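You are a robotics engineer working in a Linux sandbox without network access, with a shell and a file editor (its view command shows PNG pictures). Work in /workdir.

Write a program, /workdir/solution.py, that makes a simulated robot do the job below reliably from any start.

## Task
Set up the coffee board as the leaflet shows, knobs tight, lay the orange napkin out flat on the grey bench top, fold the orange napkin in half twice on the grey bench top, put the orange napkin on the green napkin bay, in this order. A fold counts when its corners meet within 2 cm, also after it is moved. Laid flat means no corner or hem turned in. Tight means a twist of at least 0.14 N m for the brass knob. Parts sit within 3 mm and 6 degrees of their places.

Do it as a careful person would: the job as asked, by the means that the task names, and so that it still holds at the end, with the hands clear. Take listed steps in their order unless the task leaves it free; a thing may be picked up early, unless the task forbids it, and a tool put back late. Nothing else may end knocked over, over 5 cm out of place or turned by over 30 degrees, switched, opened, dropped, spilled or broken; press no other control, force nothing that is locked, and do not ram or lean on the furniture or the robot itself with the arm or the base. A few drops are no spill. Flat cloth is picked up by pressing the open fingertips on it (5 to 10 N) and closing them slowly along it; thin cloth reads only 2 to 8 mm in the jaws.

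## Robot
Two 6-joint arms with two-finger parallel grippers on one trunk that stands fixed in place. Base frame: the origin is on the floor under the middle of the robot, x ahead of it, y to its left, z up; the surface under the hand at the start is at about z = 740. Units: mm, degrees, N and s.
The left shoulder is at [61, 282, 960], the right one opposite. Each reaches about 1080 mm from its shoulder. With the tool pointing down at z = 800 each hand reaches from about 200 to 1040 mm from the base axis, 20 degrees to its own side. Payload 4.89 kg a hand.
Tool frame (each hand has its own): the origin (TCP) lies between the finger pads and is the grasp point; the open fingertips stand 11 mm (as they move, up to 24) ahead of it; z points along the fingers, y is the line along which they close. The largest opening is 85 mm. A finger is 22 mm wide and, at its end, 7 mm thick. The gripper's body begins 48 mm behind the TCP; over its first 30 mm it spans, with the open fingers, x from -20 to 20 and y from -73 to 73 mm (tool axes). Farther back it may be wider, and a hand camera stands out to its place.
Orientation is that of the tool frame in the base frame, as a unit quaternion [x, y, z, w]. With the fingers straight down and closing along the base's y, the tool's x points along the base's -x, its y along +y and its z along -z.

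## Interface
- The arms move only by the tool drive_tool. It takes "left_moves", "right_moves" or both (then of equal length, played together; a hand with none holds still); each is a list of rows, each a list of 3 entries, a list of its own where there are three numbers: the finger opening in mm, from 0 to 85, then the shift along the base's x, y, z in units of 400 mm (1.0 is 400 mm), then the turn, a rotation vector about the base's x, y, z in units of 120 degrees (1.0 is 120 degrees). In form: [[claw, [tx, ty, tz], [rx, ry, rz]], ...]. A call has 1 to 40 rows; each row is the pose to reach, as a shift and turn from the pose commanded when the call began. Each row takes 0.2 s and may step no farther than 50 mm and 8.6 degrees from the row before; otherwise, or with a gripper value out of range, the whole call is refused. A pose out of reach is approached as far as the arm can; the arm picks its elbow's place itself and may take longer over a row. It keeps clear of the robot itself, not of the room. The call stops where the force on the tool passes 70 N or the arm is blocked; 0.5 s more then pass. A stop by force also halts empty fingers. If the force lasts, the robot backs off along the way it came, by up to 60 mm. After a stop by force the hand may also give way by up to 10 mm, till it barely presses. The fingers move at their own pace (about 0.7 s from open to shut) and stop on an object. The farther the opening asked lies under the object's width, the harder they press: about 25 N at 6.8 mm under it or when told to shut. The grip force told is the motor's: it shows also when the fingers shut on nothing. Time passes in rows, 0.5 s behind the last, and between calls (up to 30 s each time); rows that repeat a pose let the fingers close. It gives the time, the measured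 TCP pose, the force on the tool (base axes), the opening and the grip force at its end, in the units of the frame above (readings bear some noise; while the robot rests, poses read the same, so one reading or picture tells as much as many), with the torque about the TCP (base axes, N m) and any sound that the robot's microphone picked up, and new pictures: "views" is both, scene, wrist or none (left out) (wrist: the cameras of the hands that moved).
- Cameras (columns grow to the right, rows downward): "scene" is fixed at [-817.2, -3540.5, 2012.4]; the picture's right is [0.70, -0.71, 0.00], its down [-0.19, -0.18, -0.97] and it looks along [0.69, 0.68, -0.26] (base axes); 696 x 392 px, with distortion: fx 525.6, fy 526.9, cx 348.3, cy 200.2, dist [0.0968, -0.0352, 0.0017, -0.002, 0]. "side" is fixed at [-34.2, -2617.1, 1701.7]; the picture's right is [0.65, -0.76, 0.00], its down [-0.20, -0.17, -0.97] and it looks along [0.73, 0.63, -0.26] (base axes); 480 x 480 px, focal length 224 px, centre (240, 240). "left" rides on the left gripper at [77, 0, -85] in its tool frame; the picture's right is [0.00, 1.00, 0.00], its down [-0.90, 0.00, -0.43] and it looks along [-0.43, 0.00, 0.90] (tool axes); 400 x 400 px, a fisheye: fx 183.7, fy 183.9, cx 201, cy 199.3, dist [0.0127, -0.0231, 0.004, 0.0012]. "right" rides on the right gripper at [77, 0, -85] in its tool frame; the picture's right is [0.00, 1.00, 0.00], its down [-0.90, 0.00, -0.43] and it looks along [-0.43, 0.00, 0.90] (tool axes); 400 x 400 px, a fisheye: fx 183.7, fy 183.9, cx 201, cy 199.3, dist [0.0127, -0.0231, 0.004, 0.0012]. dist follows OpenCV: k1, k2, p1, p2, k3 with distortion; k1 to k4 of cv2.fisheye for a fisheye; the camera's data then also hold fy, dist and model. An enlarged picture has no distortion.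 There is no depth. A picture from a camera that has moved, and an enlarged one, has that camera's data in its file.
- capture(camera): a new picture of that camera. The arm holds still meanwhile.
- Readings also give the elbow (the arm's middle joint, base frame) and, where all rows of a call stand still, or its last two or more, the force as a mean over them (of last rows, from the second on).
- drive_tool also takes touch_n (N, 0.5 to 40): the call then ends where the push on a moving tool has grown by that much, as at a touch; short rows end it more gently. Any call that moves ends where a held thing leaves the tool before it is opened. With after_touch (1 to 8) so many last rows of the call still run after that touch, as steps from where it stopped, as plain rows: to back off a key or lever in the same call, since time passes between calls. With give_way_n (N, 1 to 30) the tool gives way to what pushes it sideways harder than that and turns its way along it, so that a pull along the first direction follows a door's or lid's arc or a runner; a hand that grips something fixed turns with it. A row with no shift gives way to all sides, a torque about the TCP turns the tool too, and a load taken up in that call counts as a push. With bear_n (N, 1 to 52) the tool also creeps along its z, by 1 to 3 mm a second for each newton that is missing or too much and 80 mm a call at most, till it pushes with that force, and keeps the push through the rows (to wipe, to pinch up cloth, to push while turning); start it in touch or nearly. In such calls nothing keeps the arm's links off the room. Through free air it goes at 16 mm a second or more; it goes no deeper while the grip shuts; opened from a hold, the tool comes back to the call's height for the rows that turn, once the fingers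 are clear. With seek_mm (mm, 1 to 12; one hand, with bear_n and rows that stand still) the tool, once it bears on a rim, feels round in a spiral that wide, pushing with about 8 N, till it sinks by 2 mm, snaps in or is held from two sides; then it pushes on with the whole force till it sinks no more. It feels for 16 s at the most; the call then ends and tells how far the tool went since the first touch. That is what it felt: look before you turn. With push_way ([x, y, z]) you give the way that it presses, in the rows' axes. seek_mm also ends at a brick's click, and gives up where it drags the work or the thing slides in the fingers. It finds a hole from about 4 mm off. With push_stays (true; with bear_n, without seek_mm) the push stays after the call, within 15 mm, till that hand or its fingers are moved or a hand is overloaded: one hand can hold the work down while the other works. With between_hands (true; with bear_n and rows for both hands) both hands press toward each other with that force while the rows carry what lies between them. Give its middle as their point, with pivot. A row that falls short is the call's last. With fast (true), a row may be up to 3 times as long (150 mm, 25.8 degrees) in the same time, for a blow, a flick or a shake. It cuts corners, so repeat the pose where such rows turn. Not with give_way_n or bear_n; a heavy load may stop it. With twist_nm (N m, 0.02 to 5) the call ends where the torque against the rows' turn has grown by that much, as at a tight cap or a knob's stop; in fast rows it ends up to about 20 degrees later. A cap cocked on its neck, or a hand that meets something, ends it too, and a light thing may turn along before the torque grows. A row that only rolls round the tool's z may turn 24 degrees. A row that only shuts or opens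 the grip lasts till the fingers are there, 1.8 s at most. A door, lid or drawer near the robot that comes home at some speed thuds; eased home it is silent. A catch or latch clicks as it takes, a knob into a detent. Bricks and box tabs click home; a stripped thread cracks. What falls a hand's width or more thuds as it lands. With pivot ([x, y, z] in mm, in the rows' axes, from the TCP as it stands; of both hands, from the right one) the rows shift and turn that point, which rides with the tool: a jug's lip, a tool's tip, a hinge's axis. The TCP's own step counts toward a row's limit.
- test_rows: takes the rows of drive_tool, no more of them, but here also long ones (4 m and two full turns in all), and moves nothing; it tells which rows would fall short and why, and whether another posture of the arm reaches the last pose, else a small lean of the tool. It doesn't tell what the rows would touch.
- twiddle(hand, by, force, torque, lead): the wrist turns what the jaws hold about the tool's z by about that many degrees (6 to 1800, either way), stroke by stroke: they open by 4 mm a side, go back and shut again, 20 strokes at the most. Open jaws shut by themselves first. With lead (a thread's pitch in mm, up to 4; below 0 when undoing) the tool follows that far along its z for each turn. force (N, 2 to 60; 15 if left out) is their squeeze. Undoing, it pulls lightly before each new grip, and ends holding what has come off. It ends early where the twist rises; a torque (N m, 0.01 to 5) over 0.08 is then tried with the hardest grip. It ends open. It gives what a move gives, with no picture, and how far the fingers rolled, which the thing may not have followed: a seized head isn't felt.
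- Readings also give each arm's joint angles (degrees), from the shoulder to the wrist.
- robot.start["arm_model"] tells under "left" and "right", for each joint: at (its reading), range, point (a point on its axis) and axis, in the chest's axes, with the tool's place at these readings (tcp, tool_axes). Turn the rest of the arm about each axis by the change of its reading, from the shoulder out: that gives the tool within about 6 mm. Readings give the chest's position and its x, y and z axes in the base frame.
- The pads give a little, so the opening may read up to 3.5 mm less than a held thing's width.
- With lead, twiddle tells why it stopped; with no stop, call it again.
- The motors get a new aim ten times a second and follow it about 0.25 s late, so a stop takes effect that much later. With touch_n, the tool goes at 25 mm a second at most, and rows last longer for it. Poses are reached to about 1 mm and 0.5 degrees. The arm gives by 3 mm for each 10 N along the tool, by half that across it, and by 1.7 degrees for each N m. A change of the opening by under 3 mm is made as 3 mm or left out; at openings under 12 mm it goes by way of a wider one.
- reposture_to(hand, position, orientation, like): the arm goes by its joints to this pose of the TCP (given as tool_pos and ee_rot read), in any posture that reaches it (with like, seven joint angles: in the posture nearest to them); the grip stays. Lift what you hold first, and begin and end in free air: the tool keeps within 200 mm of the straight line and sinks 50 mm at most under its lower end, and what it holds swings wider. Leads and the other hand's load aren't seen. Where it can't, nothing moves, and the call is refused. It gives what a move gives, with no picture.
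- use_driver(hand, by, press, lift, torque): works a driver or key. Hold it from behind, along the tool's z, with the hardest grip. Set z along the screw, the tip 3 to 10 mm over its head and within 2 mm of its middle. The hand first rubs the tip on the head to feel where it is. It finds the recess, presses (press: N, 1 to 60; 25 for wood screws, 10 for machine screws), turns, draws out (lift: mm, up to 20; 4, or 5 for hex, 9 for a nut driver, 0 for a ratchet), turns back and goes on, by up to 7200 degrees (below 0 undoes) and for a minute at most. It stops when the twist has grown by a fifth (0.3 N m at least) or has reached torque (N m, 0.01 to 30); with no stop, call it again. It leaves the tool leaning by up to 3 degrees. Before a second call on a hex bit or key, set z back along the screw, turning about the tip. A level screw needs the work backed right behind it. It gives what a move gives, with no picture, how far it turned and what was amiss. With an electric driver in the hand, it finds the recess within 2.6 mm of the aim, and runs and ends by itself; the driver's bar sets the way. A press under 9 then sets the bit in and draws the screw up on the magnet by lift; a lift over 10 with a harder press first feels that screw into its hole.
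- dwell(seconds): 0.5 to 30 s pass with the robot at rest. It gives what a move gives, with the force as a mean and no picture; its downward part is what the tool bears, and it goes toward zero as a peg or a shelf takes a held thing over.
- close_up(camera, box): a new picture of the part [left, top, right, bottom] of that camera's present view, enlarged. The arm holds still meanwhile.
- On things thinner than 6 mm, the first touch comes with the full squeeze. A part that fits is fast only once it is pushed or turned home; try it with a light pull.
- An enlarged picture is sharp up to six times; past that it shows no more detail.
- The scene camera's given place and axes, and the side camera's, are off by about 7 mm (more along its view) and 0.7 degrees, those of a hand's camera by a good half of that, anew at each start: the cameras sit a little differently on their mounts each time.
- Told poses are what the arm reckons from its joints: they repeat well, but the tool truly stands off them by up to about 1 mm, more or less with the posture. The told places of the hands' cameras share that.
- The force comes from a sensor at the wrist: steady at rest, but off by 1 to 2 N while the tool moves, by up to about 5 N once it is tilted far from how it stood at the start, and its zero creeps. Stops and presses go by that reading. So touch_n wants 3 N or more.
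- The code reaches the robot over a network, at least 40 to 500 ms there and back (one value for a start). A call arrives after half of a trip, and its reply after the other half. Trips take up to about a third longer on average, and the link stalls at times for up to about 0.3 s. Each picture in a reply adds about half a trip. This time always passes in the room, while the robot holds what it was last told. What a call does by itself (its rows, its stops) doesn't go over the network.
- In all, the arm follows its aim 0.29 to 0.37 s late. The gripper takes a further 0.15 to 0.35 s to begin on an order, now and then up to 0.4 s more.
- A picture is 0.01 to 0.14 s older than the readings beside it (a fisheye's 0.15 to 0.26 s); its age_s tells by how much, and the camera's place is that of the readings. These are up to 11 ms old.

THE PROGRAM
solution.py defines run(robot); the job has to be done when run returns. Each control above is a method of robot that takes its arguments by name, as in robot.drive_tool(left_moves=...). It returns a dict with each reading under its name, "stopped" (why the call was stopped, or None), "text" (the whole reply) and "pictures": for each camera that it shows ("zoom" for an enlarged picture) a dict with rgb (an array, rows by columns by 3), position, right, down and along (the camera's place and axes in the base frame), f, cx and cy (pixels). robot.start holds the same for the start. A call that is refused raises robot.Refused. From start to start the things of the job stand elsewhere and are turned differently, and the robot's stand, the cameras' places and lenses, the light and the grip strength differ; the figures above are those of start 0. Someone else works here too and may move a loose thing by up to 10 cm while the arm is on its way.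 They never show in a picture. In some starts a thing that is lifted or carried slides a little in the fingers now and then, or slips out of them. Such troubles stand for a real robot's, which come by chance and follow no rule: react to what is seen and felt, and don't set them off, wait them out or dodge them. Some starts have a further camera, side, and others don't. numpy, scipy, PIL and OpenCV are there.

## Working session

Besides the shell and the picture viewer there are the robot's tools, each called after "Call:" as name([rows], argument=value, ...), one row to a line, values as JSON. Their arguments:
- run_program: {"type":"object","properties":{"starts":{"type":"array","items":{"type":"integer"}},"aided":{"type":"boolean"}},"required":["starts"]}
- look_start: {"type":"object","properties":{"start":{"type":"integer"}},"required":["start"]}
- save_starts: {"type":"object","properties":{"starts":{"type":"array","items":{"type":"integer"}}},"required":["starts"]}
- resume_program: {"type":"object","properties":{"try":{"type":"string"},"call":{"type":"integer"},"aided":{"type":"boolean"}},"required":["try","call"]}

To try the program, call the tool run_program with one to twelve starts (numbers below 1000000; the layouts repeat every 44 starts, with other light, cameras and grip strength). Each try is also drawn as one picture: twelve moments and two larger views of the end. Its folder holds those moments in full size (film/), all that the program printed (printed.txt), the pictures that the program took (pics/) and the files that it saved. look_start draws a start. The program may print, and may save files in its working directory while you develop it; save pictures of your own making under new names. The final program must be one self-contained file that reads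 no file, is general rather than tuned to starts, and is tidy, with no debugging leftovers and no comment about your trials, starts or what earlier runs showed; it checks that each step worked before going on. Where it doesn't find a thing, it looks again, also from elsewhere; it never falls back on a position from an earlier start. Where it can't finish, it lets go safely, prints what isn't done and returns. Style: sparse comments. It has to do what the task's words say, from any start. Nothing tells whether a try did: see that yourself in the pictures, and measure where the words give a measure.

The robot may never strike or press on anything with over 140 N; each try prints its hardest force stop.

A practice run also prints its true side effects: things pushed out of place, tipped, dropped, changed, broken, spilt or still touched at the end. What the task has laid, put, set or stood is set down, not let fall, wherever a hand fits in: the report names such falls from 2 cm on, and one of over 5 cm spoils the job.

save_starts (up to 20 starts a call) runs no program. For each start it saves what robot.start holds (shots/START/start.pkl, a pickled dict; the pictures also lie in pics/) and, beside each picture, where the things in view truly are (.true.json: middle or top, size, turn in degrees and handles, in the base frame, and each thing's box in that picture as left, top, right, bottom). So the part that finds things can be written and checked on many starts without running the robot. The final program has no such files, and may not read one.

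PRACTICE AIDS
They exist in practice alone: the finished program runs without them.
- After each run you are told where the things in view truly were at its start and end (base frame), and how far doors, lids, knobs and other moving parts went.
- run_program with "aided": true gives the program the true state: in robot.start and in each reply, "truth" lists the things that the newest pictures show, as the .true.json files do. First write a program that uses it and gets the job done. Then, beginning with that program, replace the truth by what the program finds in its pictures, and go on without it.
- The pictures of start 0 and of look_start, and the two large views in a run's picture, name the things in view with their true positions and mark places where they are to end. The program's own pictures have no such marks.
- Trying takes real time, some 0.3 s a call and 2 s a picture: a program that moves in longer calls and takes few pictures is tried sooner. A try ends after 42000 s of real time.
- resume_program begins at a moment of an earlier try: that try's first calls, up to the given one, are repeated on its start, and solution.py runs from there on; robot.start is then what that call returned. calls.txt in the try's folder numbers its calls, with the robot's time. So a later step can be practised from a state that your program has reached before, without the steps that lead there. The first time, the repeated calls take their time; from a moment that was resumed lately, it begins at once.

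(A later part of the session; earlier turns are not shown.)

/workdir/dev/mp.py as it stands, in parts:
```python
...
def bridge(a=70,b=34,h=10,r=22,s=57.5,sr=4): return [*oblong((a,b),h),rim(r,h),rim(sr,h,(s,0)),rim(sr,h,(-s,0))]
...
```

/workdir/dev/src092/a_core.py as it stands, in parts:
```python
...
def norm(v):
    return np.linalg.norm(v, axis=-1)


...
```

View /workdir/dev/m.png

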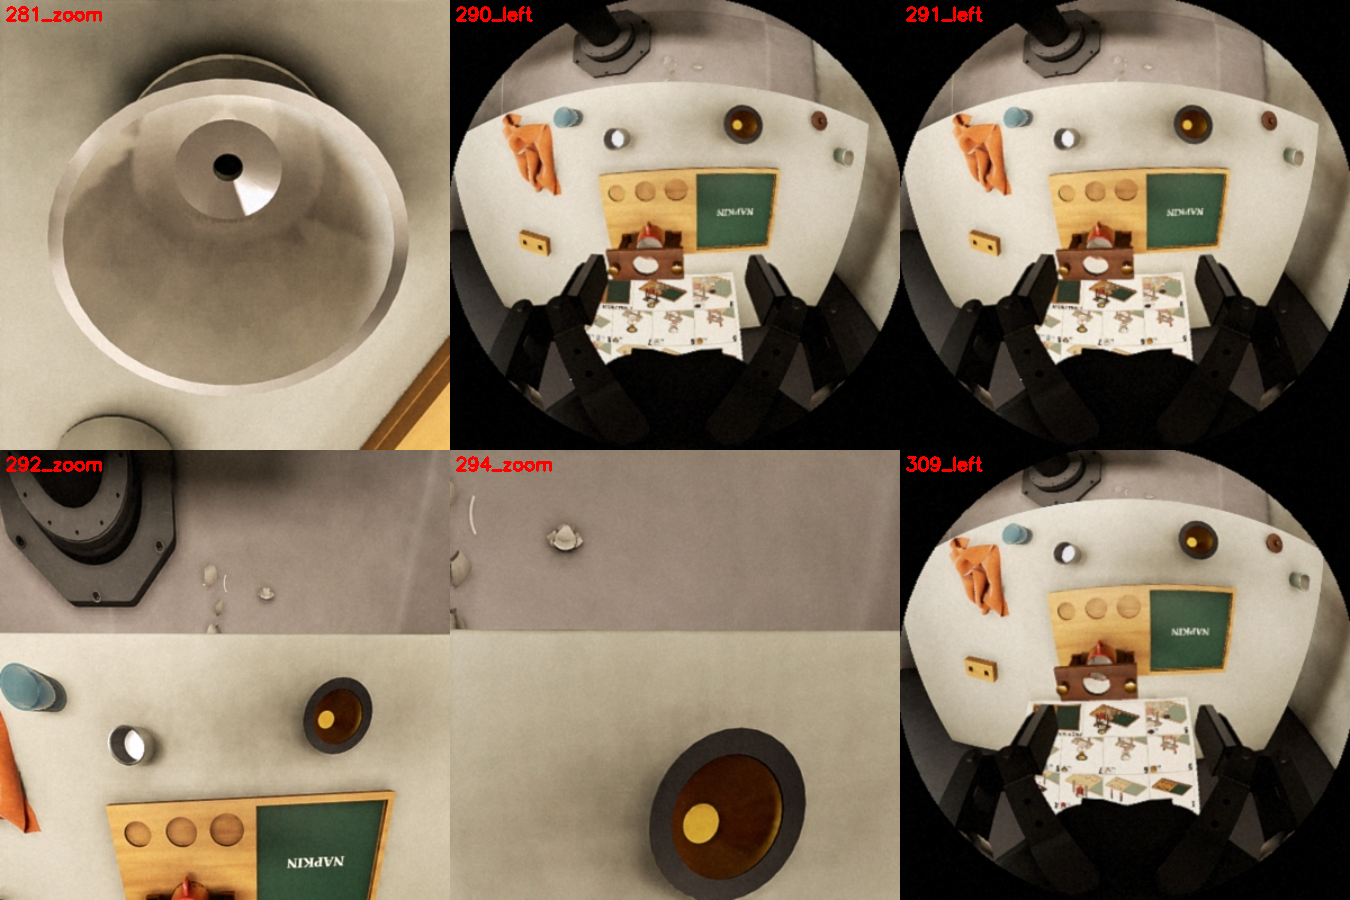

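```bash
cd /workdir && python3 - <<'E'
import numpy as np
# board(x,y,yaw), bridge(x,y,yaw), dripper, post, post, filter, mug(x,y,yaw), sugar, milk, glass, lid, napkin, bay
D={162:[(691,469,-87),(745,379,93),(745,379),(741,436,-89),(747,321,-89),(744,380),(733,378,-84),(635,435),(638,370),(641,308),(635,435),(684,560),(686,567)],
163:[(694,392,-92),(739,298,88),(739,298),(741,355,-4),(737,240,-95),(738,298),(728,298,-93),(635,363),(632,299),(630,236),(635,363),(700,484),(698,490)],
164:[(718,242,-90),(766,150,-91),(766,150),(766,207,-2),(765,92,-93),(765,149),(755,150,-91),(659,212),(660,147),(659,85),(659,212),(716,339),(718,340)],
165:[(717,220,-92),(762,125,-91),(762,125),(764,183,-4),(760,68,-94),(763,126),(752,126,-92),(658,189),(656,125),(655,63),(658,189),(719,318),(720,318)],
166:[(690,351,-92),(735,257,88),(734,256),(737,314,-94),(732,199,-95),(735,255),(724,257,-92),(632,321),(628,257),(626,195),(632,321),(693,447),(694,449)],
167:[(722,314,-91),(769,221,-91),(769,220),(769,278,178),(767,163,-94),(769,221),(758,221,-92),(664,283),(662,218),(661,157),(664,283),(725,413),(724,412)],
168:[(763,410,-89),(812,319,-89),(812,319),(811,376,0),(813,261,-91),(811,318),(801,318,-91),(705,378),(705,314),(707,251),(705,378),(763,508),(762,508)],
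170:[(696,296,-91),(743,203,89),(743,202),(743,260,178),(742,145,177),(742,203),(732,203,-91),(637,264),(636,200),(635,138),(637,264),(692,390),(697,394)],
171:[(709,427,-91),(756,334,-91),(756,334),(756,392,178),(755,277,-93),(756,334),(745,335,-90),(651,396),(649,332),(649,269),(651,396),(712,519),(710,525)],
172:[(720,390,-91),(766,298,-91),(766,298),(767,354,-3),(764,239,-94),(766,296),(755,297,-89),(661,360),(660,296),(658,233),(661,360),(712,489),(722,488)],
173:[(704,417,-95),(745,321,-95),(745,322),(749,378,-6),(740,264,-97),(744,321),(734,322,-95),(643,389),(638,327),(634,264),(643,389),(720,513),(712,515)]}
G=[(92.5,48),(92.5,48),(35,48),(150,48),(92.5,48),(92.5,37.5),(32,-58),(96,-58),(158,-58),(32,-58)]
for k,d in D.items():
    a=np.radians(d[0][2]); R=np.array([[np.cos(a),-np.sin(a)],[np.sin(a),np.cos(a)]])
    e=[np.linalg.norm(R.T@(np.array(p[:2])-d[0][:2])-g) for p,g in zip(d[1:],G)]
    w=lambda x,p:(x+p/2)%p-p/2
    print(k,'max off',round(max(e),1),np.round(e,1),'turns',[w(d[i][2]-d[0][2],p) for i,p in((1,180),(3,90),(4,90),(6,360))],'napkin off',np.array(d[-2])-d[-1])
E
cat src/i_napkin.py
```

```text
162 max off 1.2 [1.2 1.2 0.6 0.7 0.9 0.7 1.  0.1 0.4 1. ] turns [0.0, -2.0, -2.0, 3.0] napkin off [-2 -7]
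163 max off 1.1 [0.3 0.3 0.4 0.5 0.8 0.4 1.  1.1 0.5 1. ] turns [0.0, -2.0, -3.0, -1.0] napkin off [ 2 -6]
164 max off 2.2 [0.5 0.5 0.  1.  1.1 0.7 2.2 1.  1.4 2.2] turns [-1.0, -2.0, -3.0, -1.0] napkin off [-2 -1]
165 max off 1.9 [0.9 0.9 0.4 0.5 1.3 0.8 1.  1.1 1.9 1. ] turns [1.0, -2.0, -2.0, 0.0] napkin off [-1  0]
166 max off 1.9 [0.3 1.2 0.4 0.8 1.9 0.4 1.1 0.7 0.5 1.1] turns [0.0, -2.0, -3.0, 0.0] napkin off [-1 -2]
167 max off 1.1 [0.7 0.9 0.4 0.4 0.7 0.2 0.5 1.1 0.3 0.5] turns [0.0, -1.0, -3.0, -1.0] napkin off [1 1]
168 max off 2.0 [0.9 0.9 0.6 0.6 1.6 1.1 1.2 2.  0.8 1.2] turns [0.0, -1.0, -2.0, -2.0] napkin off [1 0]
170 max off 1.1 [0.7 0.9 0.4 0.7 0.5 0.2 1.1 1.1 1.1 1.1] turns [0.0, -1.0, -2.0, 0.0] napkin off [-5 -4]
171 max off 1.3 [0.7 0.7 0.9 1.  0.7 1.1 0.5 0.3 1.3 0.5] turns [0.0, -1.0, -2.0, 1.0] napkin off [ 2 -6]
172 max off 1.4 [1.4 1.4 0.4 1.4 0.8 0.9 1.1 1.  1.3 1.1] turns [0.0, -2.0, -3.0, 2.0] napkin off [-10   1]
173 max off 1.8 [1.3 1.8 0.2 1.4 0.4 0.8 1.3 0.6 1.7 1.3] turns [0.0, -1.0, -2.0, 0.0] napkin off [ 8 -2]
# ---------------------------------------------------------------- laying the napkin flat

def workplace(scene):
    """The middle of the bare bench beside the board, where both hands reach."""
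    return np.array([scene.front + 165, scene.one(BOARD).place.pos[1] - 390, BENCH])


def nip(sheet, index, other, hand):
    """Point and yaw for a pinch with one finger on this tip of the outline and one as near as may be on the hem."""
    line = sheet.outline
    inward = unit(sum(unit(line[(index + by) % len(line)] - line[index]) for by in (-12, -7, 7, 12)))
    outer = line[index] + 11 * inward
    turns = np.arange(-75, 76, 5.0)
    bearings = heading(line[other] - line[index]) + turns
    firm = np.min([sheet.depth(outer + by * way(bearings)) for by in (25, 47)], 0)
    cramped = np.maximum(84 + 23.5 * np.cos(np.radians(turns)) - norm(line[other] - line[index]) / 2, 0)
    bearing = bearings[(np.minimum(firm, 9) - np.abs(turns) / 12 - cramped / 2).argmax()]
    return outer + 23.5 * way(bearing), wrap(bearing + 90 * hand.side)


def choose_hem(sheet, tried, chance):
    """The two tips of the outline that most likely end one hem, the left one first."""
    line, (index, angles), options = sheet.outline, sheet.tips(), []
    for (a, angle_a), (b, angle_b) in itertools.permutations(zip(index, angles), 2):
        steps, chord = (b - a) % len(line), norm(line[a] - line[b])
        length = norm(np.diff(line[np.linspace(a, a + steps, 9).astype(int) % len(line)], axis=0)).sum()
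        between = angles[((index - a) % len(line) > 0) & ((index - a) % len(line) < steps)]
        cost = (max(angle_a - 95, 0) + max(angle_b - 95, 0)) / 25 + np.maximum(135 - between, 0).sum() / 30
        cost += max(length - 285, 0) / 25 + max(255 - length, 0) / 60 + (length - chord) / 50
        cost += 1.5 * all(norm(tried - line[k]).min() < 55 for k in (a, b)) + max(205 - chord, 0) / 12
        cost += np.interp(sheet.share, (0.4, 0.8), (0.2, 4)) * (abs(line[a, 1] - line[b, 1]) < 0.43 * chord)
        options.append((cost + chance.uniform(0, 0.4), *sorted((a, b), key=lambda k: -line[k, 1])))
    if not options:
        raise Trouble("the napkin shows no corners")
    log('  hem', [(round(float(c), 1), line[a, :2].astype(int).tolist(), line[b, :2].astype(int).tolist()) for c, a, b in sorted(options)[:2]])  #dev
    return min(options)[1:]


def roomy(scene, pins, opening):
    """Whether both hands can stand upright on these points together."""
    poses = {hand: (fingertips(point, 4), (yaw, 0)) for hand, (point, yaw) in pins.items()}
    return hands_apart(poses, opening) > 0 and all(
        hand.reaches(pos + 60 * UP, turn) and pos[0] > scene.front + 14 and scene.crowding(body(hand, pos, turn, opening)) < 0.3
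        for hand, (pos, turn) in poses.items())


def farthest(scene, ys, height):
    """How far ahead both hands can hold the napkin at this height."""
    x = scene.front + 295
    while not all(hand.reaches(fingertips((x, y), height), (0, 0)) for hand, y in zip(scene.bot.hands, ys)) and x > 600:
        x -= 5
    return x


def lay_out(scene, sheet, tried, chance):
    """Lifts the napkin by two of its tips, draws it tight and lays it down trailing; tells where the tips now lie."""
    bot, front = scene.bot, scene.front
    ends = choose_hem(sheet, tried, chance)
    nips = {hand: nip(sheet, end, other, hand) for hand, end, other in zip(bot.hands, ends, ends[::-1])}
    left, right = sheet.outline[list(ends)]
    facing = heading(left - right) - 90
    ahead = (sheet.middle - left) @ way(facing) > 0
    sketch(scene, sheet, 'round', [point for point, _ in nips.values()])  #dev
    if abs(facing) > 65 or not roomy(scene, nips, 40):
        goal = workplace(scene)
        squared = {hand: (goal + spin(-facing).apply(point - sheet.middle), yaw - facing) for hand, (point, yaw) in nips.items()}
        if norm(goal - sheet.middle) < 120 and not roomy(scene, squared, 44):
            hand = bot.hands[sheet.angles(24)[list(ends)].argmin()]
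            pinch(scene, {hand: nips[hand]}, 40)
            put_down(scene)
            return np.zeros((1, 3))
        slide(scene, sheet, sheet.middle, goal, -facing)
        return goal + spin(-facing).apply(tried - sheet.middle)
    pinch(scene, nips, 40)
    for hand in [hand for hand in bot.hands if not has_cloth(hand)]:
        point, yaw = nips[hand]
        point = point + 8 * unit(sheet.middle - point)
        if hands_apart({hand: (fingertips(point), (yaw, 0)), hand.other: (hand.other.pos, hand.other.turn)}, 28) > 0:
            pinch(scene, {hand: (point, yaw)}, 56)
    check_cloth(bot.hands)
    held(scene, 'pinched')  #dev
    middle, left_y = (bot.left.pos + bot.right.pos) / 2, workplace(scene)[1] + 100
    apart = norm((bot.left.pos - bot.right.pos)[:2])
    y = left_y - max(apart / 2, 130)
    carry(bot, [(min(middle[0], front + 200), min(middle[1], y), 150), (front + 150, y, 310)])
    apart += tauten(bot, 360 - apart)
    check_cloth(bot.hands)
    y, ys = left_y - apart / 2, (left_y, left_y - apart)
    if ahead:
        x = farthest(scene, ys, 255)
        carry(bot, [(x - 30, y, 300), (x, y, 255), (x, y, 255), (front + 40, y, 3)], step=25)
    else:
        x = farthest(scene, ys, 3)
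        carry(bot, [(front - 40, y, 310), (front - 40, y, 130), (front + 50, y, 50), (x - 50, y, 20), (x, y, 3)], step=30)
    held(scene, 'laid')  #dev
    claws = [0] * 3 + [12] * 2 + list(range(16, 41, 4)) + [40] * 2
    bear({hand: [(claw, way(hand.turn[0] + 90 * hand.side) * claw / 2, 0) for claw in claws] for hand in bot.hands}, 4)
    lift_off(bot.hands)
    scene.napkin = at((workplace(scene)[0], y), BENCH)
    return np.array([at(hand.pos + [0, 15 * hand.side, 0], BENCH) for hand in bot.hands])


def span(ends):
    return norm((ends[0] - ends[1])[:2])


def stretch(scene, sheet, ends, length, turn=False):
    """Draws two corners apart, which takes out ripples and skew; if asked, then turns the napkin clockwise by a quarter."""
    ends = np.array([at(end, BENCH) for end in ends])
    middle, points = ends.mean(0), ends + 22 * unit(sheet.middle - ends)
    gain = unit(ends - ends[::-1]) * np.clip((length - span(ends)) / 2, 4, 28)
    goal = workplace(scene) - [0, 35, 0]
    angle, shift = (-90 - sheet.place.yaw, goal - middle) if turn else (0.0, np.zeros(3))
    steps = [(s, 0.0) for s in ramp(norm(gain[0]) / 4)[:-2]] + [(1.0, s) for s in ramp(24)[3:] if turn or s == 1]
    paths = [[middle + s * shift + spin(s * angle).apply(point + drawn * own - middle) for drawn, s in steps]
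             for point, own in zip(points, gain)]
    turns = [s * angle for _, s in steps]
    if abs(sheet.place.yaw) < 25 and all(roomy(scene, {hand: (path[k], turns[k] - angle / 2) for hand, path in zip(scene.bot.hands, paths)}, 16)
                                         for k in range(0, len(steps), 2)):
        pull(scene, paths, turns)
        scene.napkin = middle + shift
        return True
    slide(scene, sheet, sheet.middle, goal, -sheet.place.yaw)
    return False


def iron(scene, sheet, corner):
    """Strokes a corner that is turned over back out and presses its crease, while the other hand holds the napkin."""
    outward = way(heading(corner - sheet.middle))
    hand, yaw = scene.bot.hands[int(outward[1] < 0)], heading(outward)
    pins = {hand: (corner - 60 * outward, wrap(yaw - 90, 180)), hand.other: (corner - 280 * outward, wrap(yaw, 180))}
    if abs(sheet.place.yaw) > 20 or not all(roomy(scene, {**pins, hand: (corner - by * outward, pins[hand][1])}, 30) for by in (60, 16)):
        return slide(scene, sheet, sheet.middle, workplace(scene) - [0, 35, 0], -sheet.place.yaw)
    log('  iron', corner)  #dev
    touch_down(scene, pins, 30)
    hand.other.shift([0, 0, 0], 5, bear_n=3 + hand.other.tare, push_stays=True)
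    move({hand: [(fingertips(corner - 16 * outward, 3, 30),), (None,)]}, step=5)
    bear({hand: [(30, np.zeros(3), 0)] * 10}, 5)
    lift_off(scene.bot.hands)


def look_on_bench(scene, reach=240):
    """Looks at the napkin, after drawing it back if it hangs over the bench's edge."""
    for _ in range(4):
        sheet = look(scene, reach)
        if not sheet.overhangs:
            break
        slide(scene, sheet, sheet.middle, sheet.middle + [65, 0, 0])
    return sheet


def faults(sheet, corners, ironed):
    """By how many mm the hems and corners, and the diagonals, fall short of a flat napkin's."""
    sides, diagonals = norm((corners - np.roll(corners, 1, 0))[:, :2]), norm((corners[:2] - corners[2:])[:, :2])
    log('   est', sides.round(), diagonals.round(), sheet.chamfers().round())  #dev
    return max(260 - 4.5 * ironed - sides.min(), sheet.chamfers().max() - 7.5, 200 * (0.95 - sheet.share)), 368 - diagonals.min()


def flatten(scene):
    """Lays the napkin out until it shows four corners, then stretches it and wipes out one hem after another."""
    tried, chance = np.zeros((1, 3)), np.random.default_rng(int(scene.bot.now["time"]))
    touches, stalls, turned, drawn, ironed = 0, 0, False, False, False
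    for attempt in range(70):
        try:
            sheet = look_on_bench(scene)
            side, angle = sheet.squareness()
            sketch(scene, sheet, 'look')  #dev
            if sheet.share > 0.68 and side > 190 and angle < 150:
                corners = sheet.corners()
                tucked, skewed = np.array(faults(sheet, corners, ironed)) > max(attempt - 32, 0) / 4
                if not tucked and not skewed:
                    return
                if touches < 16 and (touches or sheet.share > 0.84 or stalls > 1):
                    hem = min([0, 3], [1, 2], key=lambda pair: span(corners[pair]))
                    if touches in (9, 10, 13) and sheet.chamfers().max() > 6.5:
                        iron(scene, sheet, corners[sheet.chamfers().argmax()])
                        ironed = True
                    elif touches and not drawn and span(corners[hem]) < 258 and sheet.chamfers()[hem].max() < 7.5:
                        stretch(scene, sheet, corners[hem], SIDE + 8)
                        drawn = True
                    elif turned and tucked and abs(sheet.place.yaw) < 15:
                        wipe_hem(scene, sheet)
                        turned = False
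                    elif tucked and touches:
                        turned, drawn = stretch(scene, sheet, corners[::2], SIDE * 2 ** 0.5, True), False
                    else:
                        stretch(scene, sheet, min(corners[::2], corners[1::2], key=span), SIDE * 2 ** 0.5)
                    touches, tried = touches + 1, np.zeros((1, 3))
                    continue
                stalls += 1
            touches, turned, drawn, tried = 0, False, False, lay_out(scene, sheet, tried, chance)
        except Trouble:
            log(' trouble', why())  #dev
            put_down(scene)
    raise Lost("the napkin would not lie flat")


def put_down(scene):
    """Lays whatever of the napkin one hand still holds out lengthwise, and gets the hands clear."""
    holding = [hand for hand in scene.bot.hands if has_cloth(hand)][-1:]
    for hand in [hand for hand in scene.bot.hands if hand not in holding]:
        hand.go((None, None, max(hand.claw, 30)), (None,), (None,), (None,))
        below = hand.pos[0] < scene.front + 20 and hand.pos[2] < BENCH + 60
        back = hand.pos + ([-15, 60 * hand.side, 0] if below else [0, 25 * hand.side, 0] - hand.rot.apply(50 * UP))
        hand.go((back,), (at(back, max(back[2], 900)),), (at(back, max(back[2], 960)), (0, 0, 0)), step=25)
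    for hand in holding:
        scene.napkin = workplace(scene)
        hand.go((at(hand.pos, max(hand.pos[2], 900)), (0, 0, 0)))
        hand.go((within_reach(hand, fingertips(hand.pos, 400), (0, 0)),))
        park(scene, hand.other)
        hand.go(*[(within_reach(hand, fingertips(scene.napkin + [x, y * hand.side, 0], height), (0, 0)),)
                  for x, y, height in ((-115, -150, 400), (-115, -150, 345), (110, 100, 12))],
                (None, None, 30), (None,), (None,), (None,), step=35)
        hand.go((hand.pos + 100 * UP,), step=20)


def shake_out(scene, sheet, toward, level=0.0):
    """Lifts the folded napkin by a light pinch of its top layer on that side, so that it falls open."""
    hand, spots = scene.bot.left, sheet.grid.points(BENCH)[sheet.mask]
    spot = spots[(np.minimum(sheet.depth(spots), 36) - norm(spots - toward) / 4).argmax()]
    for opening, force in ((24, 2.5), (36, 4.5), (56, 7)):
        if not has_cloth(hand):
            pinch(scene, {hand: (spot, 0)}, opening, level, force)
    check_cloth([hand])
    put_down(scene)


# ---------------------------------------------------------------- folding and stowing it

# The upper layers creep back when they are let go and carried, so each hand lays them this much farther in each fold.
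CREEP = np.array([[(1, 0, 0), (5, 0, 0)], [(-2.5, 6.5, 0), (-2.5, 6.5, 0)]])


def folding_line(scene):
    """The y at which the napkin can be folded without the left arm coming near the coffee things."""
    left, board = scene.bot.left, scene.one(BOARD).place.pos[1]
    for y in np.arange(board - 480, board - 601, -10):
        pos, turn, _ = sidelong(left, (scene.front + 185, y + 110), 17, 1)
        if min(arm_room(scene, left, pos - frame(*turn).apply(back * UP), turn) for back in (0, 50)) > 8:
            break
    return y


def has_folds(sheet, count):
    """Whether the outline is that of a napkin neatly folded so many times."""
    sizes = np.sort(sheet.size) - [(SIDE, SIDE), (SIDE / 2, SIDE), (SIDE / 2, SIDE / 2)][count]
    return (np.abs(sizes) < 18).all() and sheet.share * SIDE ** 2 > 0.84 * sheet.size.prod()


def offer(scene, sheet, folds, hems, y):
    """Turns the loose corners the given way and slides the near ones over the bench's edge; tells where all four lie."""
    for attempt in range(5):
        scene.hems = hems + sheet.place.yaw + 90 * round((scene.hems - hems - sheet.place.yaw) / 90) if folds else sheet.place.yaw
        turn = wrap(hems - scene.hems)
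        depth = sheet.size[round((turn + sheet.place.yaw) / 90) % 2]
        goal = at((scene.front + 28 + depth / 2, y), BENCH)
        if abs(turn) < 3 + attempt and (np.abs(goal - sheet.place.pos) < (30, 15, 1)).all():
            break
        slide(scene, sheet, sheet.place.pos, goal, turn)
        sheet = look_on_bench(scene, (240, 200, 160)[folds])
        sketch(scene, sheet, 'lined')  #dev
        if not has_folds(sheet, folds):
            raise Trouble("the napkin lost its shape on the way")
    corners = sheet.corners()
    shift = [scene.front - 18 - corners[[0] if folds == 2 else [0, 3], 0].mean(), 0, 0]
    slide(scene, sheet, sheet.place.pos, sheet.place.pos + shift, -np.clip(sheet.place.yaw, -4, 4))
    corners = sheet.place.pos + shift + spin(-np.clip(sheet.place.yaw, -4, 4)).apply(corners - sheet.place.pos)
    judge(scene, 'edge', corners)  #dev
    return corners


def far_corners(scene, expected):
    """Where the far corners lie, as seen by the hands that hold the near ones."""
    area = np.concatenate([ring(corner, 70, 8) for corner in expected])
    sheet = Sheet(scene, [close_up(hand, area) for hand in scene.bot.hands], expected.mean(0), 230)
    corners = np.array([sheet.corner(guess, outward) for guess, outward in zip(expected, unit(QUARTERS[1:3]))])
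    sketch(scene, sheet, 'far', corners)  #dev
    judge(scene, 'expected', expected)  #dev
    judge(scene, 'far', corners)  #dev
    return corners


def fold(scene, sheet, folds):
    """Takes the near corners by their faces and turns them over onto the far ones."""
    hands = scene.bot.hands
    corners = offer(scene, sheet, folds, 90 * folds, folding_line(scene) + 64 * folds)
    near, far = corners[[0, 3]], corners[[1, 2]]
    tips = np.array(list(scoop(scene, dict(zip(hands, near)), 26 - 2 * folds).values()))
    held(scene, 'scooped')  #dev
    beyond = (near - tips) * [-1, 1, 0] - CREEP[folds]
    tips[:, 1] -= np.array([0.5, -0.5]) * (3 + 6 * folds)  # a taut hem would spring aside when it is let go

    def swing(spots, stops, step=25):
        move({hand: [sidelong(hand, spot + [x, 0, 0], height, flip) for x, height, flip in stops] + [(None,)]
              for hand, spot in zip(hands, spots)}, step=step)
        check_cloth(hands)

    def landing(far):
        spots = far - beyond
        spots[:, 1] -= np.array([0.5, -0.5]) * max((spots - tips)[0, 1] - (spots - tips)[1, 1], 0)
        return spots * [1, 1, 0]

    swing(tips, [(0, 40, 0.08), (2, 90, 0.25), (2, 130, 0.44)])
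    far = np.array([at(corner, BENCH) for corner in far]) - [58 + 18 * folds, 0, 0]
    swing(landing(far), [(-95, 118, 0.61), (-65, 100, 0.72)], 16)
    far = far_corners(scene, far)
    spots = landing(far)
    swing(spots, [(-45, 82, 0.78), (-12, 40, 0.94), (-3, 24, 1), (0, 17, 1)], 16)
    held(scene, 'placed')  #dev
    for hand, spot in zip(hands, spots):
        slip_out(hand, sidelong(hand, spot, 17, 1, 18))
        held(scene, 'out')  #dev
    stand_up(hands)
    scene.napkin, scene.hems = at(far.mean(0) - [65, 0, 0], BENCH), 45.0 * folds
    held(scene, 'free')  #dev


def hanging(point, rise, reach=168.0):
    """The stop that holds the folded napkin's diagonal at this rise over the point that its closed corner lies on."""
    diagonal = way(-45)
    rot = Rot.from_rotvec(np.cross(UP, diagonal) * np.interp(rise, (5, 90), (45, 88)), degrees=True) * frame(-76, 90, -90)
    *turn, roll = turn_of(rot)
    pad = point + reach * (UP * np.sin(np.radians(rise)) - diagonal * np.cos(np.radians(rise))) + 14 * way(-135)
    return pad - rot.apply(tip(0) * UP), (*turn, wrap(roll + 90) - 90)


def stow(scene, sheet):
    """Carries the folded napkin by its four loose corners and lays it in the bay."""
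    hand, board = scene.bot.left, scene.one(BOARD)
    recheck_board(scene, hand)
    corners = offer(scene, sheet, 2, 135, workplace(scene)[1])
    length = norm((corners[0] - corners[2])[:2])
    scoop(scene, {hand: corners[0]}, 28)
    held(scene, 'scooped')  #dev
    start, reach = at(corners[0] + length * way(-45), BENCH), length - 24
    end = board.place.world(BAY) + length / 2 * way(-45) + [13, -15, 0]
    over = at((scene.front + 70, end[1]), BENCH + 90)
    move({hand: [hanging(start, rise, reach) for rise in (10, 25, 45, 65, 80)] + [hanging(start + 80 * UP, 80, reach)]}, step=22)
    check_cloth([hand])
    held(scene, 'hanging')  #dev
    move({hand: [hanging(point, 80, reach) for point in (over, end + 80 * UP, end + 20 * UP)] + [(None,)] * 3}, step=35)
    check_cloth([hand])
    move({hand: [hanging(end + drag * way(-45), rise, reach) for rise, drag in ((72, 12), (55, 12), (38, 9), (20, 5), (5, 0))]
          + [(None,)]}, step=14)
    held(scene, 'placed')  #dev
    slip_out(hand, (hand.pos + 7 * UP, None, 20))
    stand_up([hand])
    held(scene, 'free')  #dev


def look_in_bay(scene):
    """The napkin as it lies in the bay, or None."""
    hand, board = scene.bot.left, scene.one(BOARD)
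    look_over(scene, hand, board.place.world(BAY), z=1000)
    view = close_up(hand, ring(board.place.world(BAY), 135))
    try:
        sheet = Sheet(scene, [view], board.place.world(BAY), 140, board)
    except Trouble:
        return None
    sketch(scene, sheet, 'bay')  #dev
    log('  bay', board.place.local(sheet.place.pos) - BAY, sheet.overhangs)  #dev
    return sheet


def corners_meet(scene, sheet, bearing, limit):
    """Whether the loose corners that point this way lie within the limit; if not, they get a second look after a press."""
    hand, outward = scene.bot.hands[int(wrap(bearing) < 0)], way(bearing + sheet.place.yaw)
    corner = at(sheet.corner(sheet.outline[(sheet.outline @ outward).argmax()], outward), sheet.level) - 12 * outward
    for yaws in ((), wrap(bearing, 180) * np.array([1, -1])):
        for yaw in yaws:
            touch_down(scene, {hand: (corner - 10 * outward, yaw)}, 16, level=sheet.level - BENCH + 2)
            bear({hand: [(16, np.zeros(3), 0)] * 5}, 5)
            lift_off([hand], 45)
            held(scene, 'pressed')  #dev
        bring(scene, {hand: (corner + 45 * way(bearing) + 50 * UP, (wrap(bearing - 180), 0))}, 85)
        if gape(close_up(hand, ring(corner + 2 * UP, 42)), corner, bearing) < limit:
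            return True
    return False


def is_neat(scene, sheet, folds, leeway):
    """Whether the corners of the last fold meet; in a napkin that is folded anew, old creases can pass for hems."""
    loose, limit = [((), 0), ((45, -45), 26 if leeway else 16), ((0,), 18 + leeway)][folds]
    bearings = [45 + 90 * round((scene.hems + by - 45 - sheet.place.yaw) / 90) for by in loose]
    return (folds < 2 or sheet.size.max() < 147 + leeway) and all(corners_meet(scene, sheet, bearing, limit) for bearing in bearings)


def lies_in_bay(scene, sheet):
    offset = norm((scene.one(BOARD).place.local(sheet.place.pos) - BAY)[:2]) if sheet else np.inf
    return offset < 22 and has_folds(sheet, 2) and sheet.size.max() < 151


def settle(scene, leeway):
    """Tells whether the napkin lies neatly in the bay; one that lies there badly is taken back to the bench."""
    bay, sheet = scene.one(BOARD).place.world(BAY), look_in_bay(scene)
    if lies_in_bay(scene, sheet):
        neat, sheet = corners_meet(scene, sheet, 135, 16.5 + leeway), look_in_bay(scene)
        if neat and lies_in_bay(scene, sheet):
            return True
    if sheet:
        shake_out(scene, sheet, bay + [-20, 30, 0], 14)
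    return False


def fold_and_stow(scene):
    """Each step begins with a look; a napkin that has lost its shape, or whose corners gape, is laid flat anew."""
    scene.napkin, folds, leeway = scene.cloth.mean(0) if len(scene.cloth) else workplace(scene), None, 0.0
    scene.cloth = np.zeros((0, 3))
    for _ in range(40):
        try:
            if folds == 3:
                if settle(scene, leeway):
                    return
                folds, leeway = None, min(leeway + 1, 3.5)
            if folds is None:
                flatten(scene)
                log('FLAT', scene.bot.now['time'])  #dev
                folds = 0
            sheet = look_on_bench(scene, (240, 200, 160)[folds])
            sketch(scene, sheet, f'folds {folds}')  #dev
            if not has_folds(sheet, folds):
                folds = None
            elif not is_neat(scene, sheet, folds, leeway):
                folds, leeway = None, min(leeway + 1, 3.5)
                shake_out(scene, sheet, sheet.middle + [100, 150, 0])
            elif folds < 2:
                fold(scene, sheet, folds)
                folds += 1
            else:
                stow(scene, sheet)
                folds = 3
        except Trouble:
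            log(' trouble', why())  #dev
            put_down(scene)
    raise Lost("the napkin could not be folded neatly")
```

```bash
cd /workdir && cat src/h_cloth.py
```

```text
# ---------------------------------------------------------------- seeing cloth

SIDE = 272.0
QUARTERS = np.array([(-1, 1, 0), (1, 1, 0), (1, -1, 0), (-1, -1, 0)], float)  # near left, far left, far right, near right


def largest(mask):
    labels, count = ndimage.label(ndimage.binary_opening(mask))
    return ndimage.binary_fill_holes(labels == np.bincount(labels[labels > 0]).argmax()) if count else labels > 0


class Sheet:
    """The napkin as some pictures show it, laid out on the level that it lies on."""

    def __init__(self, scene, views, centre, reach=330, board=None):
        self.views, self.grid = views, Grid.around(centre, reach, 1.5)
        self.level = BENCH + (12 if board else 2)
        points = self.grid.points(self.level)
        ground = np.abs(board.place.local(points) - BAY)[..., :2].max(-1) < 88 if board else points[..., 0] > scene.front + 5
        seen = [scene.open_to(view, points, [board]) & ground for view in views]
        self.masks = [largest(known & (likeness(view.tones(points), "orange") > 0.9)) for view, known in zip(views, seen)]
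        self.mask = largest(np.any(self.masks, 0) & np.all([mask | ~known for mask, known in zip(self.masks, seen)], 0))
        self.share = self.mask.sum() * (self.grid.pitch / SIDE) ** 2
        if self.share < 0.04:
            raise Trouble("the napkin is not where it was")
        fringe = ndimage.binary_dilation(self.mask, iterations=2)
        self.overhangs, self.cut = (fringe & ~ground).sum() > 10, (fringe & ground & ~np.any(seen, 0)).sum() > 10
        self.depths = ndimage.distance_transform_edt(self.mask) * self.grid.pitch
        self.middle = at(points[self.mask].mean(0), BENCH)
        cells = max(cv2.findContours(self.mask.astype(np.uint8), cv2.RETR_EXTERNAL, cv2.CHAIN_APPROX_NONE)[0], key=len)[:, 0]
        line = self.grid.place(ndimage.gaussian_filter1d(cells[:, ::-1].astype(float), 1.0, 0, mode="wrap"), BENCH)
        run = np.cumsum(norm(line - np.roll(line, 1, 0)))
        line = np.column_stack([np.interp(np.arange(0, run[-1], 2.0), run, c, period=run[-1]) for c in line.T])
        self.outline = line if np.cross(line, np.roll(line, -1, 0))[:, 2].sum() > 0 else line[::-1]
        centre, size, angle = cv2.minAreaRect(line[:, :2].astype(np.float32))
        self.place = Place(at(centre, BENCH), wrap(angle, 90))
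        self.size = np.array(size[::-1] if round((angle - self.place.yaw) / 90) % 2 else size)

    def depth(self, points):
        """How far points lie inside the outline."""
        return self.grid.read(self.depths, np.reshape(points, (-1, 3)))

    def angles(self, span):
        """The outline's inner angle at each of its points, between its neighbours this far away."""
        ahead, behind = (np.roll(self.outline, by, 0) - self.outline for by in (-span // 2, span // 2))
        return (heading(behind.T) - heading(ahead.T)) % 360

    def tips(self):
        """Where on the outline it comes to a point, and at what angle."""
        angles = (self.angles(16) + self.angles(40)) / 2
        index = np.flatnonzero((angles < 150) & (angles <= ndimage.minimum_filter1d(angles, 25, mode="wrap")))
        return index, angles[index]

    def corner(self, guess, outward):
        """The farthest point of the cloth in that direction near the guess; two pictures give its height."""
        found = []
        for view, mask in zip(self.views, self.masks):
            points = self.grid.place(np.argwhere(mask), self.level)
            points = points[norm((points - guess)[:, :2]) < 50]
            if len(points):
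                far = points @ outward
                point = points[far > far.max() - 1.5].mean(0) + 0.7 * outward
                if view.shows(ring(point, 7, 8)).all():
                    found.append((point, (view.eye - point) / (view.eye[2] - self.level)))
        if not found:
            raise Trouble("a corner of the napkin is hidden")
        (a, up_a), (b, up_b) = found[0], found[-1]
        rise = np.clip((a - b) @ (up_b - up_a) / ((up_b - up_a) @ (up_b - up_a) + 1e-3), -1, 25)
        return (a + b + rise * (up_a + up_b)) / 2

    def corners(self):
        outwards = unit(self.place.rot.apply(QUARTERS))
        return np.array([self.corner(self.outline[(self.outline @ outward).argmax()], outward) for outward in outwards])

    def chamfers(self):
        """How far each corner falls short of the point where its two hems would meet."""
        shorts = []
        for outward in unit(self.place.rot.apply(QUARTERS)):
            line = np.roll(self.outline, -(self.outline @ outward).argmax(), 0)
            hems = line[9:24], line[-24:-9]
            normals = [np.cross(hem[-1] - hem[0], UP)[:2] for hem in hems]
            meeting = np.linalg.lstsq(normals, [normal @ hem.mean(0)[:2] for normal, hem in zip(normals, hems)], rcond=0.05)[0]
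            shorts.append((meeting - line[0, :2]) @ outward[:2])
        return np.array(shorts)

    def squareness(self):
        """The shortest side, and the bluntest corner's angle."""
        index = (self.outline @ self.place.rot.apply(QUARTERS).T).argmax(0)
        corners = self.outline[index]
        return norm(corners - np.roll(corners, 1, 0)).min(), self.angles(30)[index].max()


def gape(view, corner, bearing):
    """How far apart the layers' corners lie in a close view from outside, in which each hem shows as a dark line."""
    points = Grid.around(corner, 60, 0.25).points(corner[2])
    lines = 1.7 * ndimage.gaussian_laplace(np.log(view.rgb[..., 0] + 10), 1.3)
    tones = ndimage.gaussian_filter(view.tones(points), (1, 1, 0))
    cloth = largest(view.shows(points) & (tones[..., 1] > 0.3) & (tones[..., 1] + tones[..., 2] > -0.15))
    top = largest(ndimage.binary_erosion(cloth & (view.sample(view.project(points), lines) < 0.02), iterations=2))
    if not top.any():
        raise Trouble("the napkin's corners are hidden")
    tips = np.array([points[layer][(points[layer] @ way(bearing + by)).argmax()] + blur * way(bearing)
                     for layer, by, blur in ((cloth, -25, 0), (cloth, 0, 0), (cloth, 25, 0), (top, 0, 1.5))])
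    gape.last = cloth, top, tips  #dev
    gaped(view, bearing, norm(tips[:, None] - tips).max())  #dev
    return norm(tips[:, None] - tips).max()


# ---------------------------------------------------------------- moving the hands on cloth

def fingertips(point, height=0.0, opening=0.0):
    """The TCP that puts the upright fingertips this high over a point of the bench."""
    return at(point, BENCH + height + tip(opening))


def bulk(hand, pos, turn, opening=0.0):
    """The hand, wrist and forearm as balls (x, y, z, radius)."""
    rot, half = frame(*turn), opening / 2
    balls = np.array([(0, 0, 10, 14 + half), (0, 0, -35, 36 + half), (0, 39 + half / 4, -62, 27), (0, -39 - half / 4, -62, 27),
                      (-35, 0, -100, 28), (45, 0, -100, 28), (80, 0, -100, 26), (0, 0, -150, 48), (0, 0, -hand.length, 64)], float)
    balls[:, :3] = rot.apply(balls[:, :3]) + pos
    joint = hand.posture(pos, rot)[3]
    back = unit(hand.base + 450 * UP - joint)
    arm = [(*point, 62) for point in ((joint + balls[-1, :3]) / 2, joint, joint + 110 * back, joint + 220 * back)]
    return np.r_[balls, arm]


def hands_apart(poses, opening):
    """The gap between the two arms in these poses."""
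    a, b = (bulk(hand, pos, turn, opening) for hand, (pos, turn) in poses.items())
    return (norm(a[:, None, :3] - b[:, :3]) - a[:, None, 3] - b[:, 3]).min()


def arm_room(scene, hand, pos, turn):
    """The gap between the wrist or forearm and the nearest thing."""
    balls = bulk(hand, pos, turn)[7:]
    return min((np.hypot(*np.maximum(thing.gaps(balls[:, :3]), 0)) - balls[:, 3:]).min() for thing in scene.things)


def move(stops, step=48.0):
    """Takes one hand or both through their stops, and makes sure that they got there."""
    hand, options = next(iter(stops)), dict(step=step, on_cloth=True)
    guarded(hand.bot.together(*map(stops.get, hand.bot.hands), **options) if len(stops) == 2 else hand.go(*stops[hand], **options))
    for hand, own in stops.items():
        goals = [stop[0] for stop in own if stop[0] is not None]
        if goals and norm(hand.pos - goals[-1]) > 12:
            log('SHORT', hand.name, hand.pos, goals[-1], hand.turn, hand.bot.now[hand.name + '_joint angles'])  #dev
            raise Trouble(f"the {hand.name} hand did not get to its place")


def bring(scene, poses, opening):
    """Brings one hand or both to poses (position, turn); an idle hand makes way."""
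    for hand in [hand for hand in poses if hand.other not in poses and hand.other.claw > 0]:
        if abs(hand.other.pos[1] - poses[hand][0][1]) < 400 or abs(hand.other.pos[1] - hand.pos[1]) < 250:
            park(scene, hand.other)
    move({hand: way_to(scene, hand, pos, turn, opening) for hand, (pos, turn) in poses.items()})


def clings(hand):
    """Whether cloth hangs from the open fingers: it then shows under the same fingertip whichever way the hand faces."""
    under = np.array([dots((-10, 0, 10), side * np.array([30, 42, 54]), z) for side in (1, -1) for z in (30, 45, 60)])
    shares = []
    for yaw in (140, 70, 0):
        move({hand: [(None, (yaw * hand.side, 0)), (None,), (None,)]})
        tones = picture(hand).tones(tool(hand).world(under.reshape(2, -1, 3)))
        shares.append(((likeness(tones, "orange") > 0.9) & (tones[..., 1] + tones[..., 2] > -0.15)).mean(1))
    log('   clings', hand.name, np.array(shares).T.ravel())  #dev
    return np.min(shares, 0).max() > 0.2


def unsnag(scene, hand):
    """Trails the clinging napkin on the bench, and draws the finger out lengthwise while the other hand holds it."""
    outward, inward = np.array([0, hand.side, 0]), -90 * hand.side
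    scene.napkin = spot = workplace(scene) - [0, 70, 0] - 55 * outward
    park(scene, hand.other)
    move({hand: [(within_reach(hand, fingertips(spot + by * outward, height), (inward, 0)), (inward, 0), 0)
                 for by, height in ((-115, 380), (-115, 250), (145, 25))]}, step=30)
    held(scene, 'trailed')  #dev
    pinch(scene, {hand.other: (spot, -inward)}, 56)
    hand.go((spot + 140 * (outward + UP), (inward, 45), 30), (spot + 300 * (outward + UP),), step=10)
    held(scene, 'pulled')  #dev
    move({hand.other: [(None, None, 40)] + [(None,)] * 4})
    stand_up(scene.bot.hands)


def look(scene, reach=240):
    """Finds the napkin on the bench, with one camera on either side above it."""
    spots = [(scene.front + 170, scene.one(BOARD).place.pos[1] + y) for y in (-400, -650, -150, 100)]
    for _ in range(8):
        centre = at(scene.napkin, BENCH)
        above = at(np.maximum(centre + [20, 0, 0], [scene.front + 100, -np.inf, 0]), 1040)
        bring(scene, {hand: (within_reach(hand, above + [0, 150 * hand.side, 0], (0, 0)), (0, 0)) for hand in scene.bot.hands}, 85)
        try:
            sheet = Sheet(scene, [close_up(hand, ring(centre, reach)) for hand in scene.bot.hands], centre, reach + 90)
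        except Trouble:
            sheet = None
        lying = sheet and np.all(sheet.masks, 0).sum() > 0.7 * np.any(sheet.masks, 0).sum()
        snagged = [hand for hand in scene.bot.hands if not lying and clings(hand)]
        if snagged:
            unsnag(scene, snagged[0])
        elif sheet:
            scene.napkin = sheet.middle
            if not sheet.cut or reach > 300:
                return sheet
        elif reach > 300:
            scene.napkin, spots = spots[0], spots[1:] + spots[:1]
        reach = min(reach + 110, 320)
    raise Lost("the napkin is not to be found on the bench")


def touch_down(scene, pins, opening, height=50, level=0.0):
    """Stands the fingertips just over the cloth; pins gives each hand its point and yaw."""
    bring(scene, {hand: (fingertips(point, level + height), (yaw, 0)) for hand, (point, yaw) in pins.items()}, opening)
    for hand in pins:
        hand.tare = (hand.tare + np.clip(hand.force[2], -1.5, 4)) / 2  # the force sensor's zero creeps
    move({hand: [(fingertips(point, level + 3, opening),), (None,)] for hand, (point, _) in pins.items()}, step=20)


def bear(paths, force):
    """Presses down along paths of (opening, level shift, turn)."""
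    for hand, rows in paths.items():
        hand.claw, hand.turn[0] = float(rows[-1][0]), hand.turn[0] + rows[-1][2]
    moves = {hand.name + "_moves": [[float(claw), list(at(shift, 0) / 400), [0, 0, turn / 120]] for claw, shift, turn in rows]
             for hand, rows in paths.items()}
    guarded(hand.bot.call("drive_tool", **moves, bear_n=force + np.mean([hand.tare for hand in paths])))


def lift_off(hands, height=60):
    move({hand: [(hand.pos + 14 * UP,), (hand.pos + height * UP,)] for hand in hands}, step=15)


def ramp(count):
    """Shares of a move in so many steps, with a rest before and after."""
    count = int(np.clip(np.ceil(count), 1, 35))
    return np.r_[0, 0, 0, np.arange(1, count + 1) / count, 1, 1]


def slide(scene, sheet, centre, goal, turn=0.0):
    """Presses on the napkin and takes it along: its point centre goes to the goal, and it turns about it."""
    def moved(points, share):
        return centre + (goal - centre) * share + spin(turn * share).apply(points - centre)

    centre, goal, best = at(centre, BENCH), at(goal, BENCH), (-np.inf,)
    spots = sheet.grid.points(BENCH)[::5, ::5][sheet.mask[::5, ::5]]
    lead = (spots - sheet.middle) @ (goal - centre) / (norm(goal - centre) + 3 * abs(turn) + 1e-6)
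    room = np.min([thing.gaps(spots)[0].min(-1) for thing in scene.things], 0)
    for yaw in np.arange(-75, 91, 15.0):
        firm = np.min([sheet.depth(spots + by * way(yaw + 90)) for by in (-44, 44)], 0)
        merit = 4 * np.minimum(firm, 24) + 5 * np.minimum(room, 70) + 0.3 * lead - 0.2 * norm(spots - sheet.middle)
        merit -= abs(yaw + turn / 2) / 30 + 5 * np.maximum(scene.front + 22 + 44 * abs(way(yaw + turn)[1]) - moved(spots, 1)[:, 0], 0)
        best = max(best, (merit.max(), yaw, merit.argmax()))
    yaw, spot = best[1], spots[best[2]]
    poses = [(fingertips(moved(spot, share), 3, 80), (yaw + turn * share, 0)) for share in np.linspace(0, 1, 12)]
    hand = max(scene.bot.hands, key=lambda hand: min(hand.posture(pos, frame(*lean))[0] for pos, lean in poses))
    blocked = np.isinf([scene.crowding(body(hand, *pose, 80)) for pose in poses])
    if blocked.any():
        if not blocked[0]:
            pinch(scene, {hand: (spot, yaw)}, 56)
        raise Trouble("the napkin has to be lifted past something")
    touch_down(scene, {hand: (spot, yaw)}, 80, 75)
    count = int(norm(goal - centre) / 330) + 1
    for part in range(count):
        shares = (part + ramp(max(norm(moved(spot, 1) - spot) / 10, abs(turn) / 6) / count)) / count
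        bear({hand: [(80, moved(spot, share) - moved(spot, shares[0]), turn * (share - shares[0])) for share in shares]}, 4.5)
    lift_off([hand])
    scene.napkin, scene.hems = moved(sheet.middle, 1), scene.hems + turn


def pull(scene, paths, turns):
    """Both hands press on the napkin and take two of its points along their paths, turning as they go."""
    hands = scene.bot.hands
    touch_down(scene, {hand: (path[0], -turns[-1] / 2) for hand, path in zip(hands, paths)}, 16)
    bear({hand: [(16, point - path[0], turn) for point, turn in zip(path, turns)] for hand, path in zip(hands, paths)}, 5)
    log('  pull', turns[-1], [hand.force for hand in hands])  #dev
    lift_off(hands)


def wipe_hem(scene, sheet):
    """Slides the near hem over the bench's edge and back, which unrolls whatever is tucked under it."""
    hand, centre = scene.bot.right, sheet.place.pos
    for lead, goal in ((-25, scene.front + sheet.size[0] / 2 - 65), (sheet.size[0] / 2 - 55, workplace(scene)[0])):
        shift = np.array([goal - centre[0], 0, 0])
        touch_down(scene, {hand: (centre + [lead, 0, 0], 0)}, 80)
        bear({hand: [(80, s * shift, 0) for s in ramp(norm(shift) / 11)]}, 4)
        lift_off([hand])
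        scene.napkin = centre = centre + shift


def has_cloth(hand):
    return hand.claw == 0 and 0.7 < hand.width < 14


def check_cloth(hands):
    if not all(map(has_cloth, hands)):
        raise Trouble("the napkin slipped out of the fingers")


def pinch(scene, nips, opening, level=0.0, force=7.0):
    """Gathers the cloth under the fingertips; where there is room the inner finger stays, so as not to pull against the other hand."""
    inward = {hand: way(yaw - 90 * hand.side) for hand, (_, yaw) in nips.items()}
    creep = (len(nips) - 1) / 2
    while creep > 0 and hands_apart({hand: (fingertips(point + creep * opening * inward[hand]), (yaw, 0))
                                     for hand, (point, yaw) in nips.items()}, 0) < 0:
        creep -= 0.0625
    touch_down(scene, nips, opening, level=level)
    claws = [opening] * 5 + list(range(opening - 4, 2, -4)) + [0] * 4
    bear({hand: [(claw, inward[hand] * (opening - claw) * creep, 0) for claw in claws] for hand in nips}, force)
    move({hand: [(hand.pos + 14 * UP,), (None,)] for hand in nips}, step=7)
    log('  pinch', opening, creep, [(hand.name, hand.width, hand.force[1]) for hand in nips])  #dev


def tauten(bot, most):
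    """Draws the hands apart until the cloth between them is tight; tells how far they went in all."""
    across, before = unit(at(bot.left.pos - bot.right.pos, 0)), norm(bot.left.pos - bot.right.pos)
    steps = np.linspace(0, most / 2, int(np.clip(most / 4, 2, 40)) + 1)[1:]
    bot.call("drive_tool", **{hand.name + "_moves": [[0, list(across * hand.side * step / 400), [0, 0, 0]] for step in steps]
                              for hand in bot.hands}, touch_n=3)
    log('  taut', before, norm(bot.left.pos - bot.right.pos), [(hand.width, hand.force[1]) for hand in bot.hands])  #dev
    return norm(bot.left.pos - bot.right.pos) - before


def carry(bot, stops, step=35.0):
    """Moves the cloth between the upright hands through stops (x, y, fingertip height), turning it to face ahead."""
    across, middle = at(bot.left.pos - bot.right.pos, 0), (bot.left.pos + bot.right.pos) / 2
    now, paths = np.r_[middle - fingertips((0, 0)), heading(across) - 90], {hand: [] for hand in bot.hands}
    first = now[3]
    for stop in stops:
        goal = np.r_[stop, 0]
        for state in np.linspace(now, goal, int(abs(now[3]) / 12) + 2)[1:]:
            for hand in bot.hands:
                point = at(state, 0) + hand.side * norm(across) / 2 * way(state[3] + 90)
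                paths[hand].append((fingertips(point, state[2]), (hand.turn[0] + state[3] - first, 0)))
        now = goal
    move({hand: path + [(None,)] for hand, path in paths.items()}, step=step)


def slip_out(hand, opened):
    """Opens the fingers to this stop, and draws them lengthwise from under the cloth."""
    move({hand: [opened] + [(None,)] * 3})
    move({hand: [(hand.pos - hand.rot.apply(50 * UP),)]}, step=12)


def stand_up(hands):
    move({hand: [(at(hand.pos, max(hand.pos[2], 900)),), (at(hand.pos, max(hand.pos[2], 960)), (0, 0, 0))] for hand in hands})


# ---------------------------------------------------------------- gripping cloth by its faces

def sidelong(hand, point, height, flip=0.0, opening=0.0):
    """The stop that puts the lower pad's tip there, the hand lying along the bench's edge; flip 1 turns it over."""
    across = np.interp(point[1] * hand.side, (-190, -90), (1, 0))  # reaching across, the wrist nears the bench and its stop
    turn = (-hand.side * (76 + 28 * flip), 54 - 5 * across, -hand.side * (90 + (165 - 12 * across) * flip))
    below = frame(*turn[:2]).apply([opening / 2, 0, tip(opening)])
    return at(point, BENCH + height) - below, turn, opening


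def scoop(scene, corners, depth):
    """Takes corners that hang over the bench's front edge between the pads; tells where the pads' tips are."""
    tips = {hand: np.array([scene.front - 13, corner[1] - hand.side * depth, BENCH]) for hand, corner in corners.items()}
    clear = {hand: point + [0, hand.side * (depth + 25), 0] for hand, point in tips.items()}
    halfway = {hand: (at(point + [20, 45 * hand.side, 0], 900), (-41 * hand.side, 25, -45 * hand.side)) for hand, point in clear.items()}
    bring(scene, halfway, 78)
    move({hand: [sidelong(hand, point, 50, 0, 78), (None,)] for hand, point in clear.items()}, step=40)
    move({hand: [sidelong(hand, clear[hand], -44, 0, 78), sidelong(hand, point, -44, 0, 78), (None,)]
          for hand, point in tips.items()}, step=15)
    move({hand: [sidelong(hand, point, 0, 0, 78), (None,)] +
          [sidelong(hand, point, 2, 0, opening) for opening in (64, 50, 37, 24, 12, 0, 0, 0, 0)]
          for hand, point in tips.items()}, step=8)
    log('  scoop', [(hand.width, hand.force) for hand in tips])  #dev
    if not all(map(has_cloth, tips)):
        move({hand: [sidelong(hand, point, 0, 0, 78)] * 4 + [sidelong(hand, point, -30, 0, 78)] for hand, point in tips.items()}, step=15)
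        raise Trouble("a corner of the napkin missed the pads")
    return tips
```

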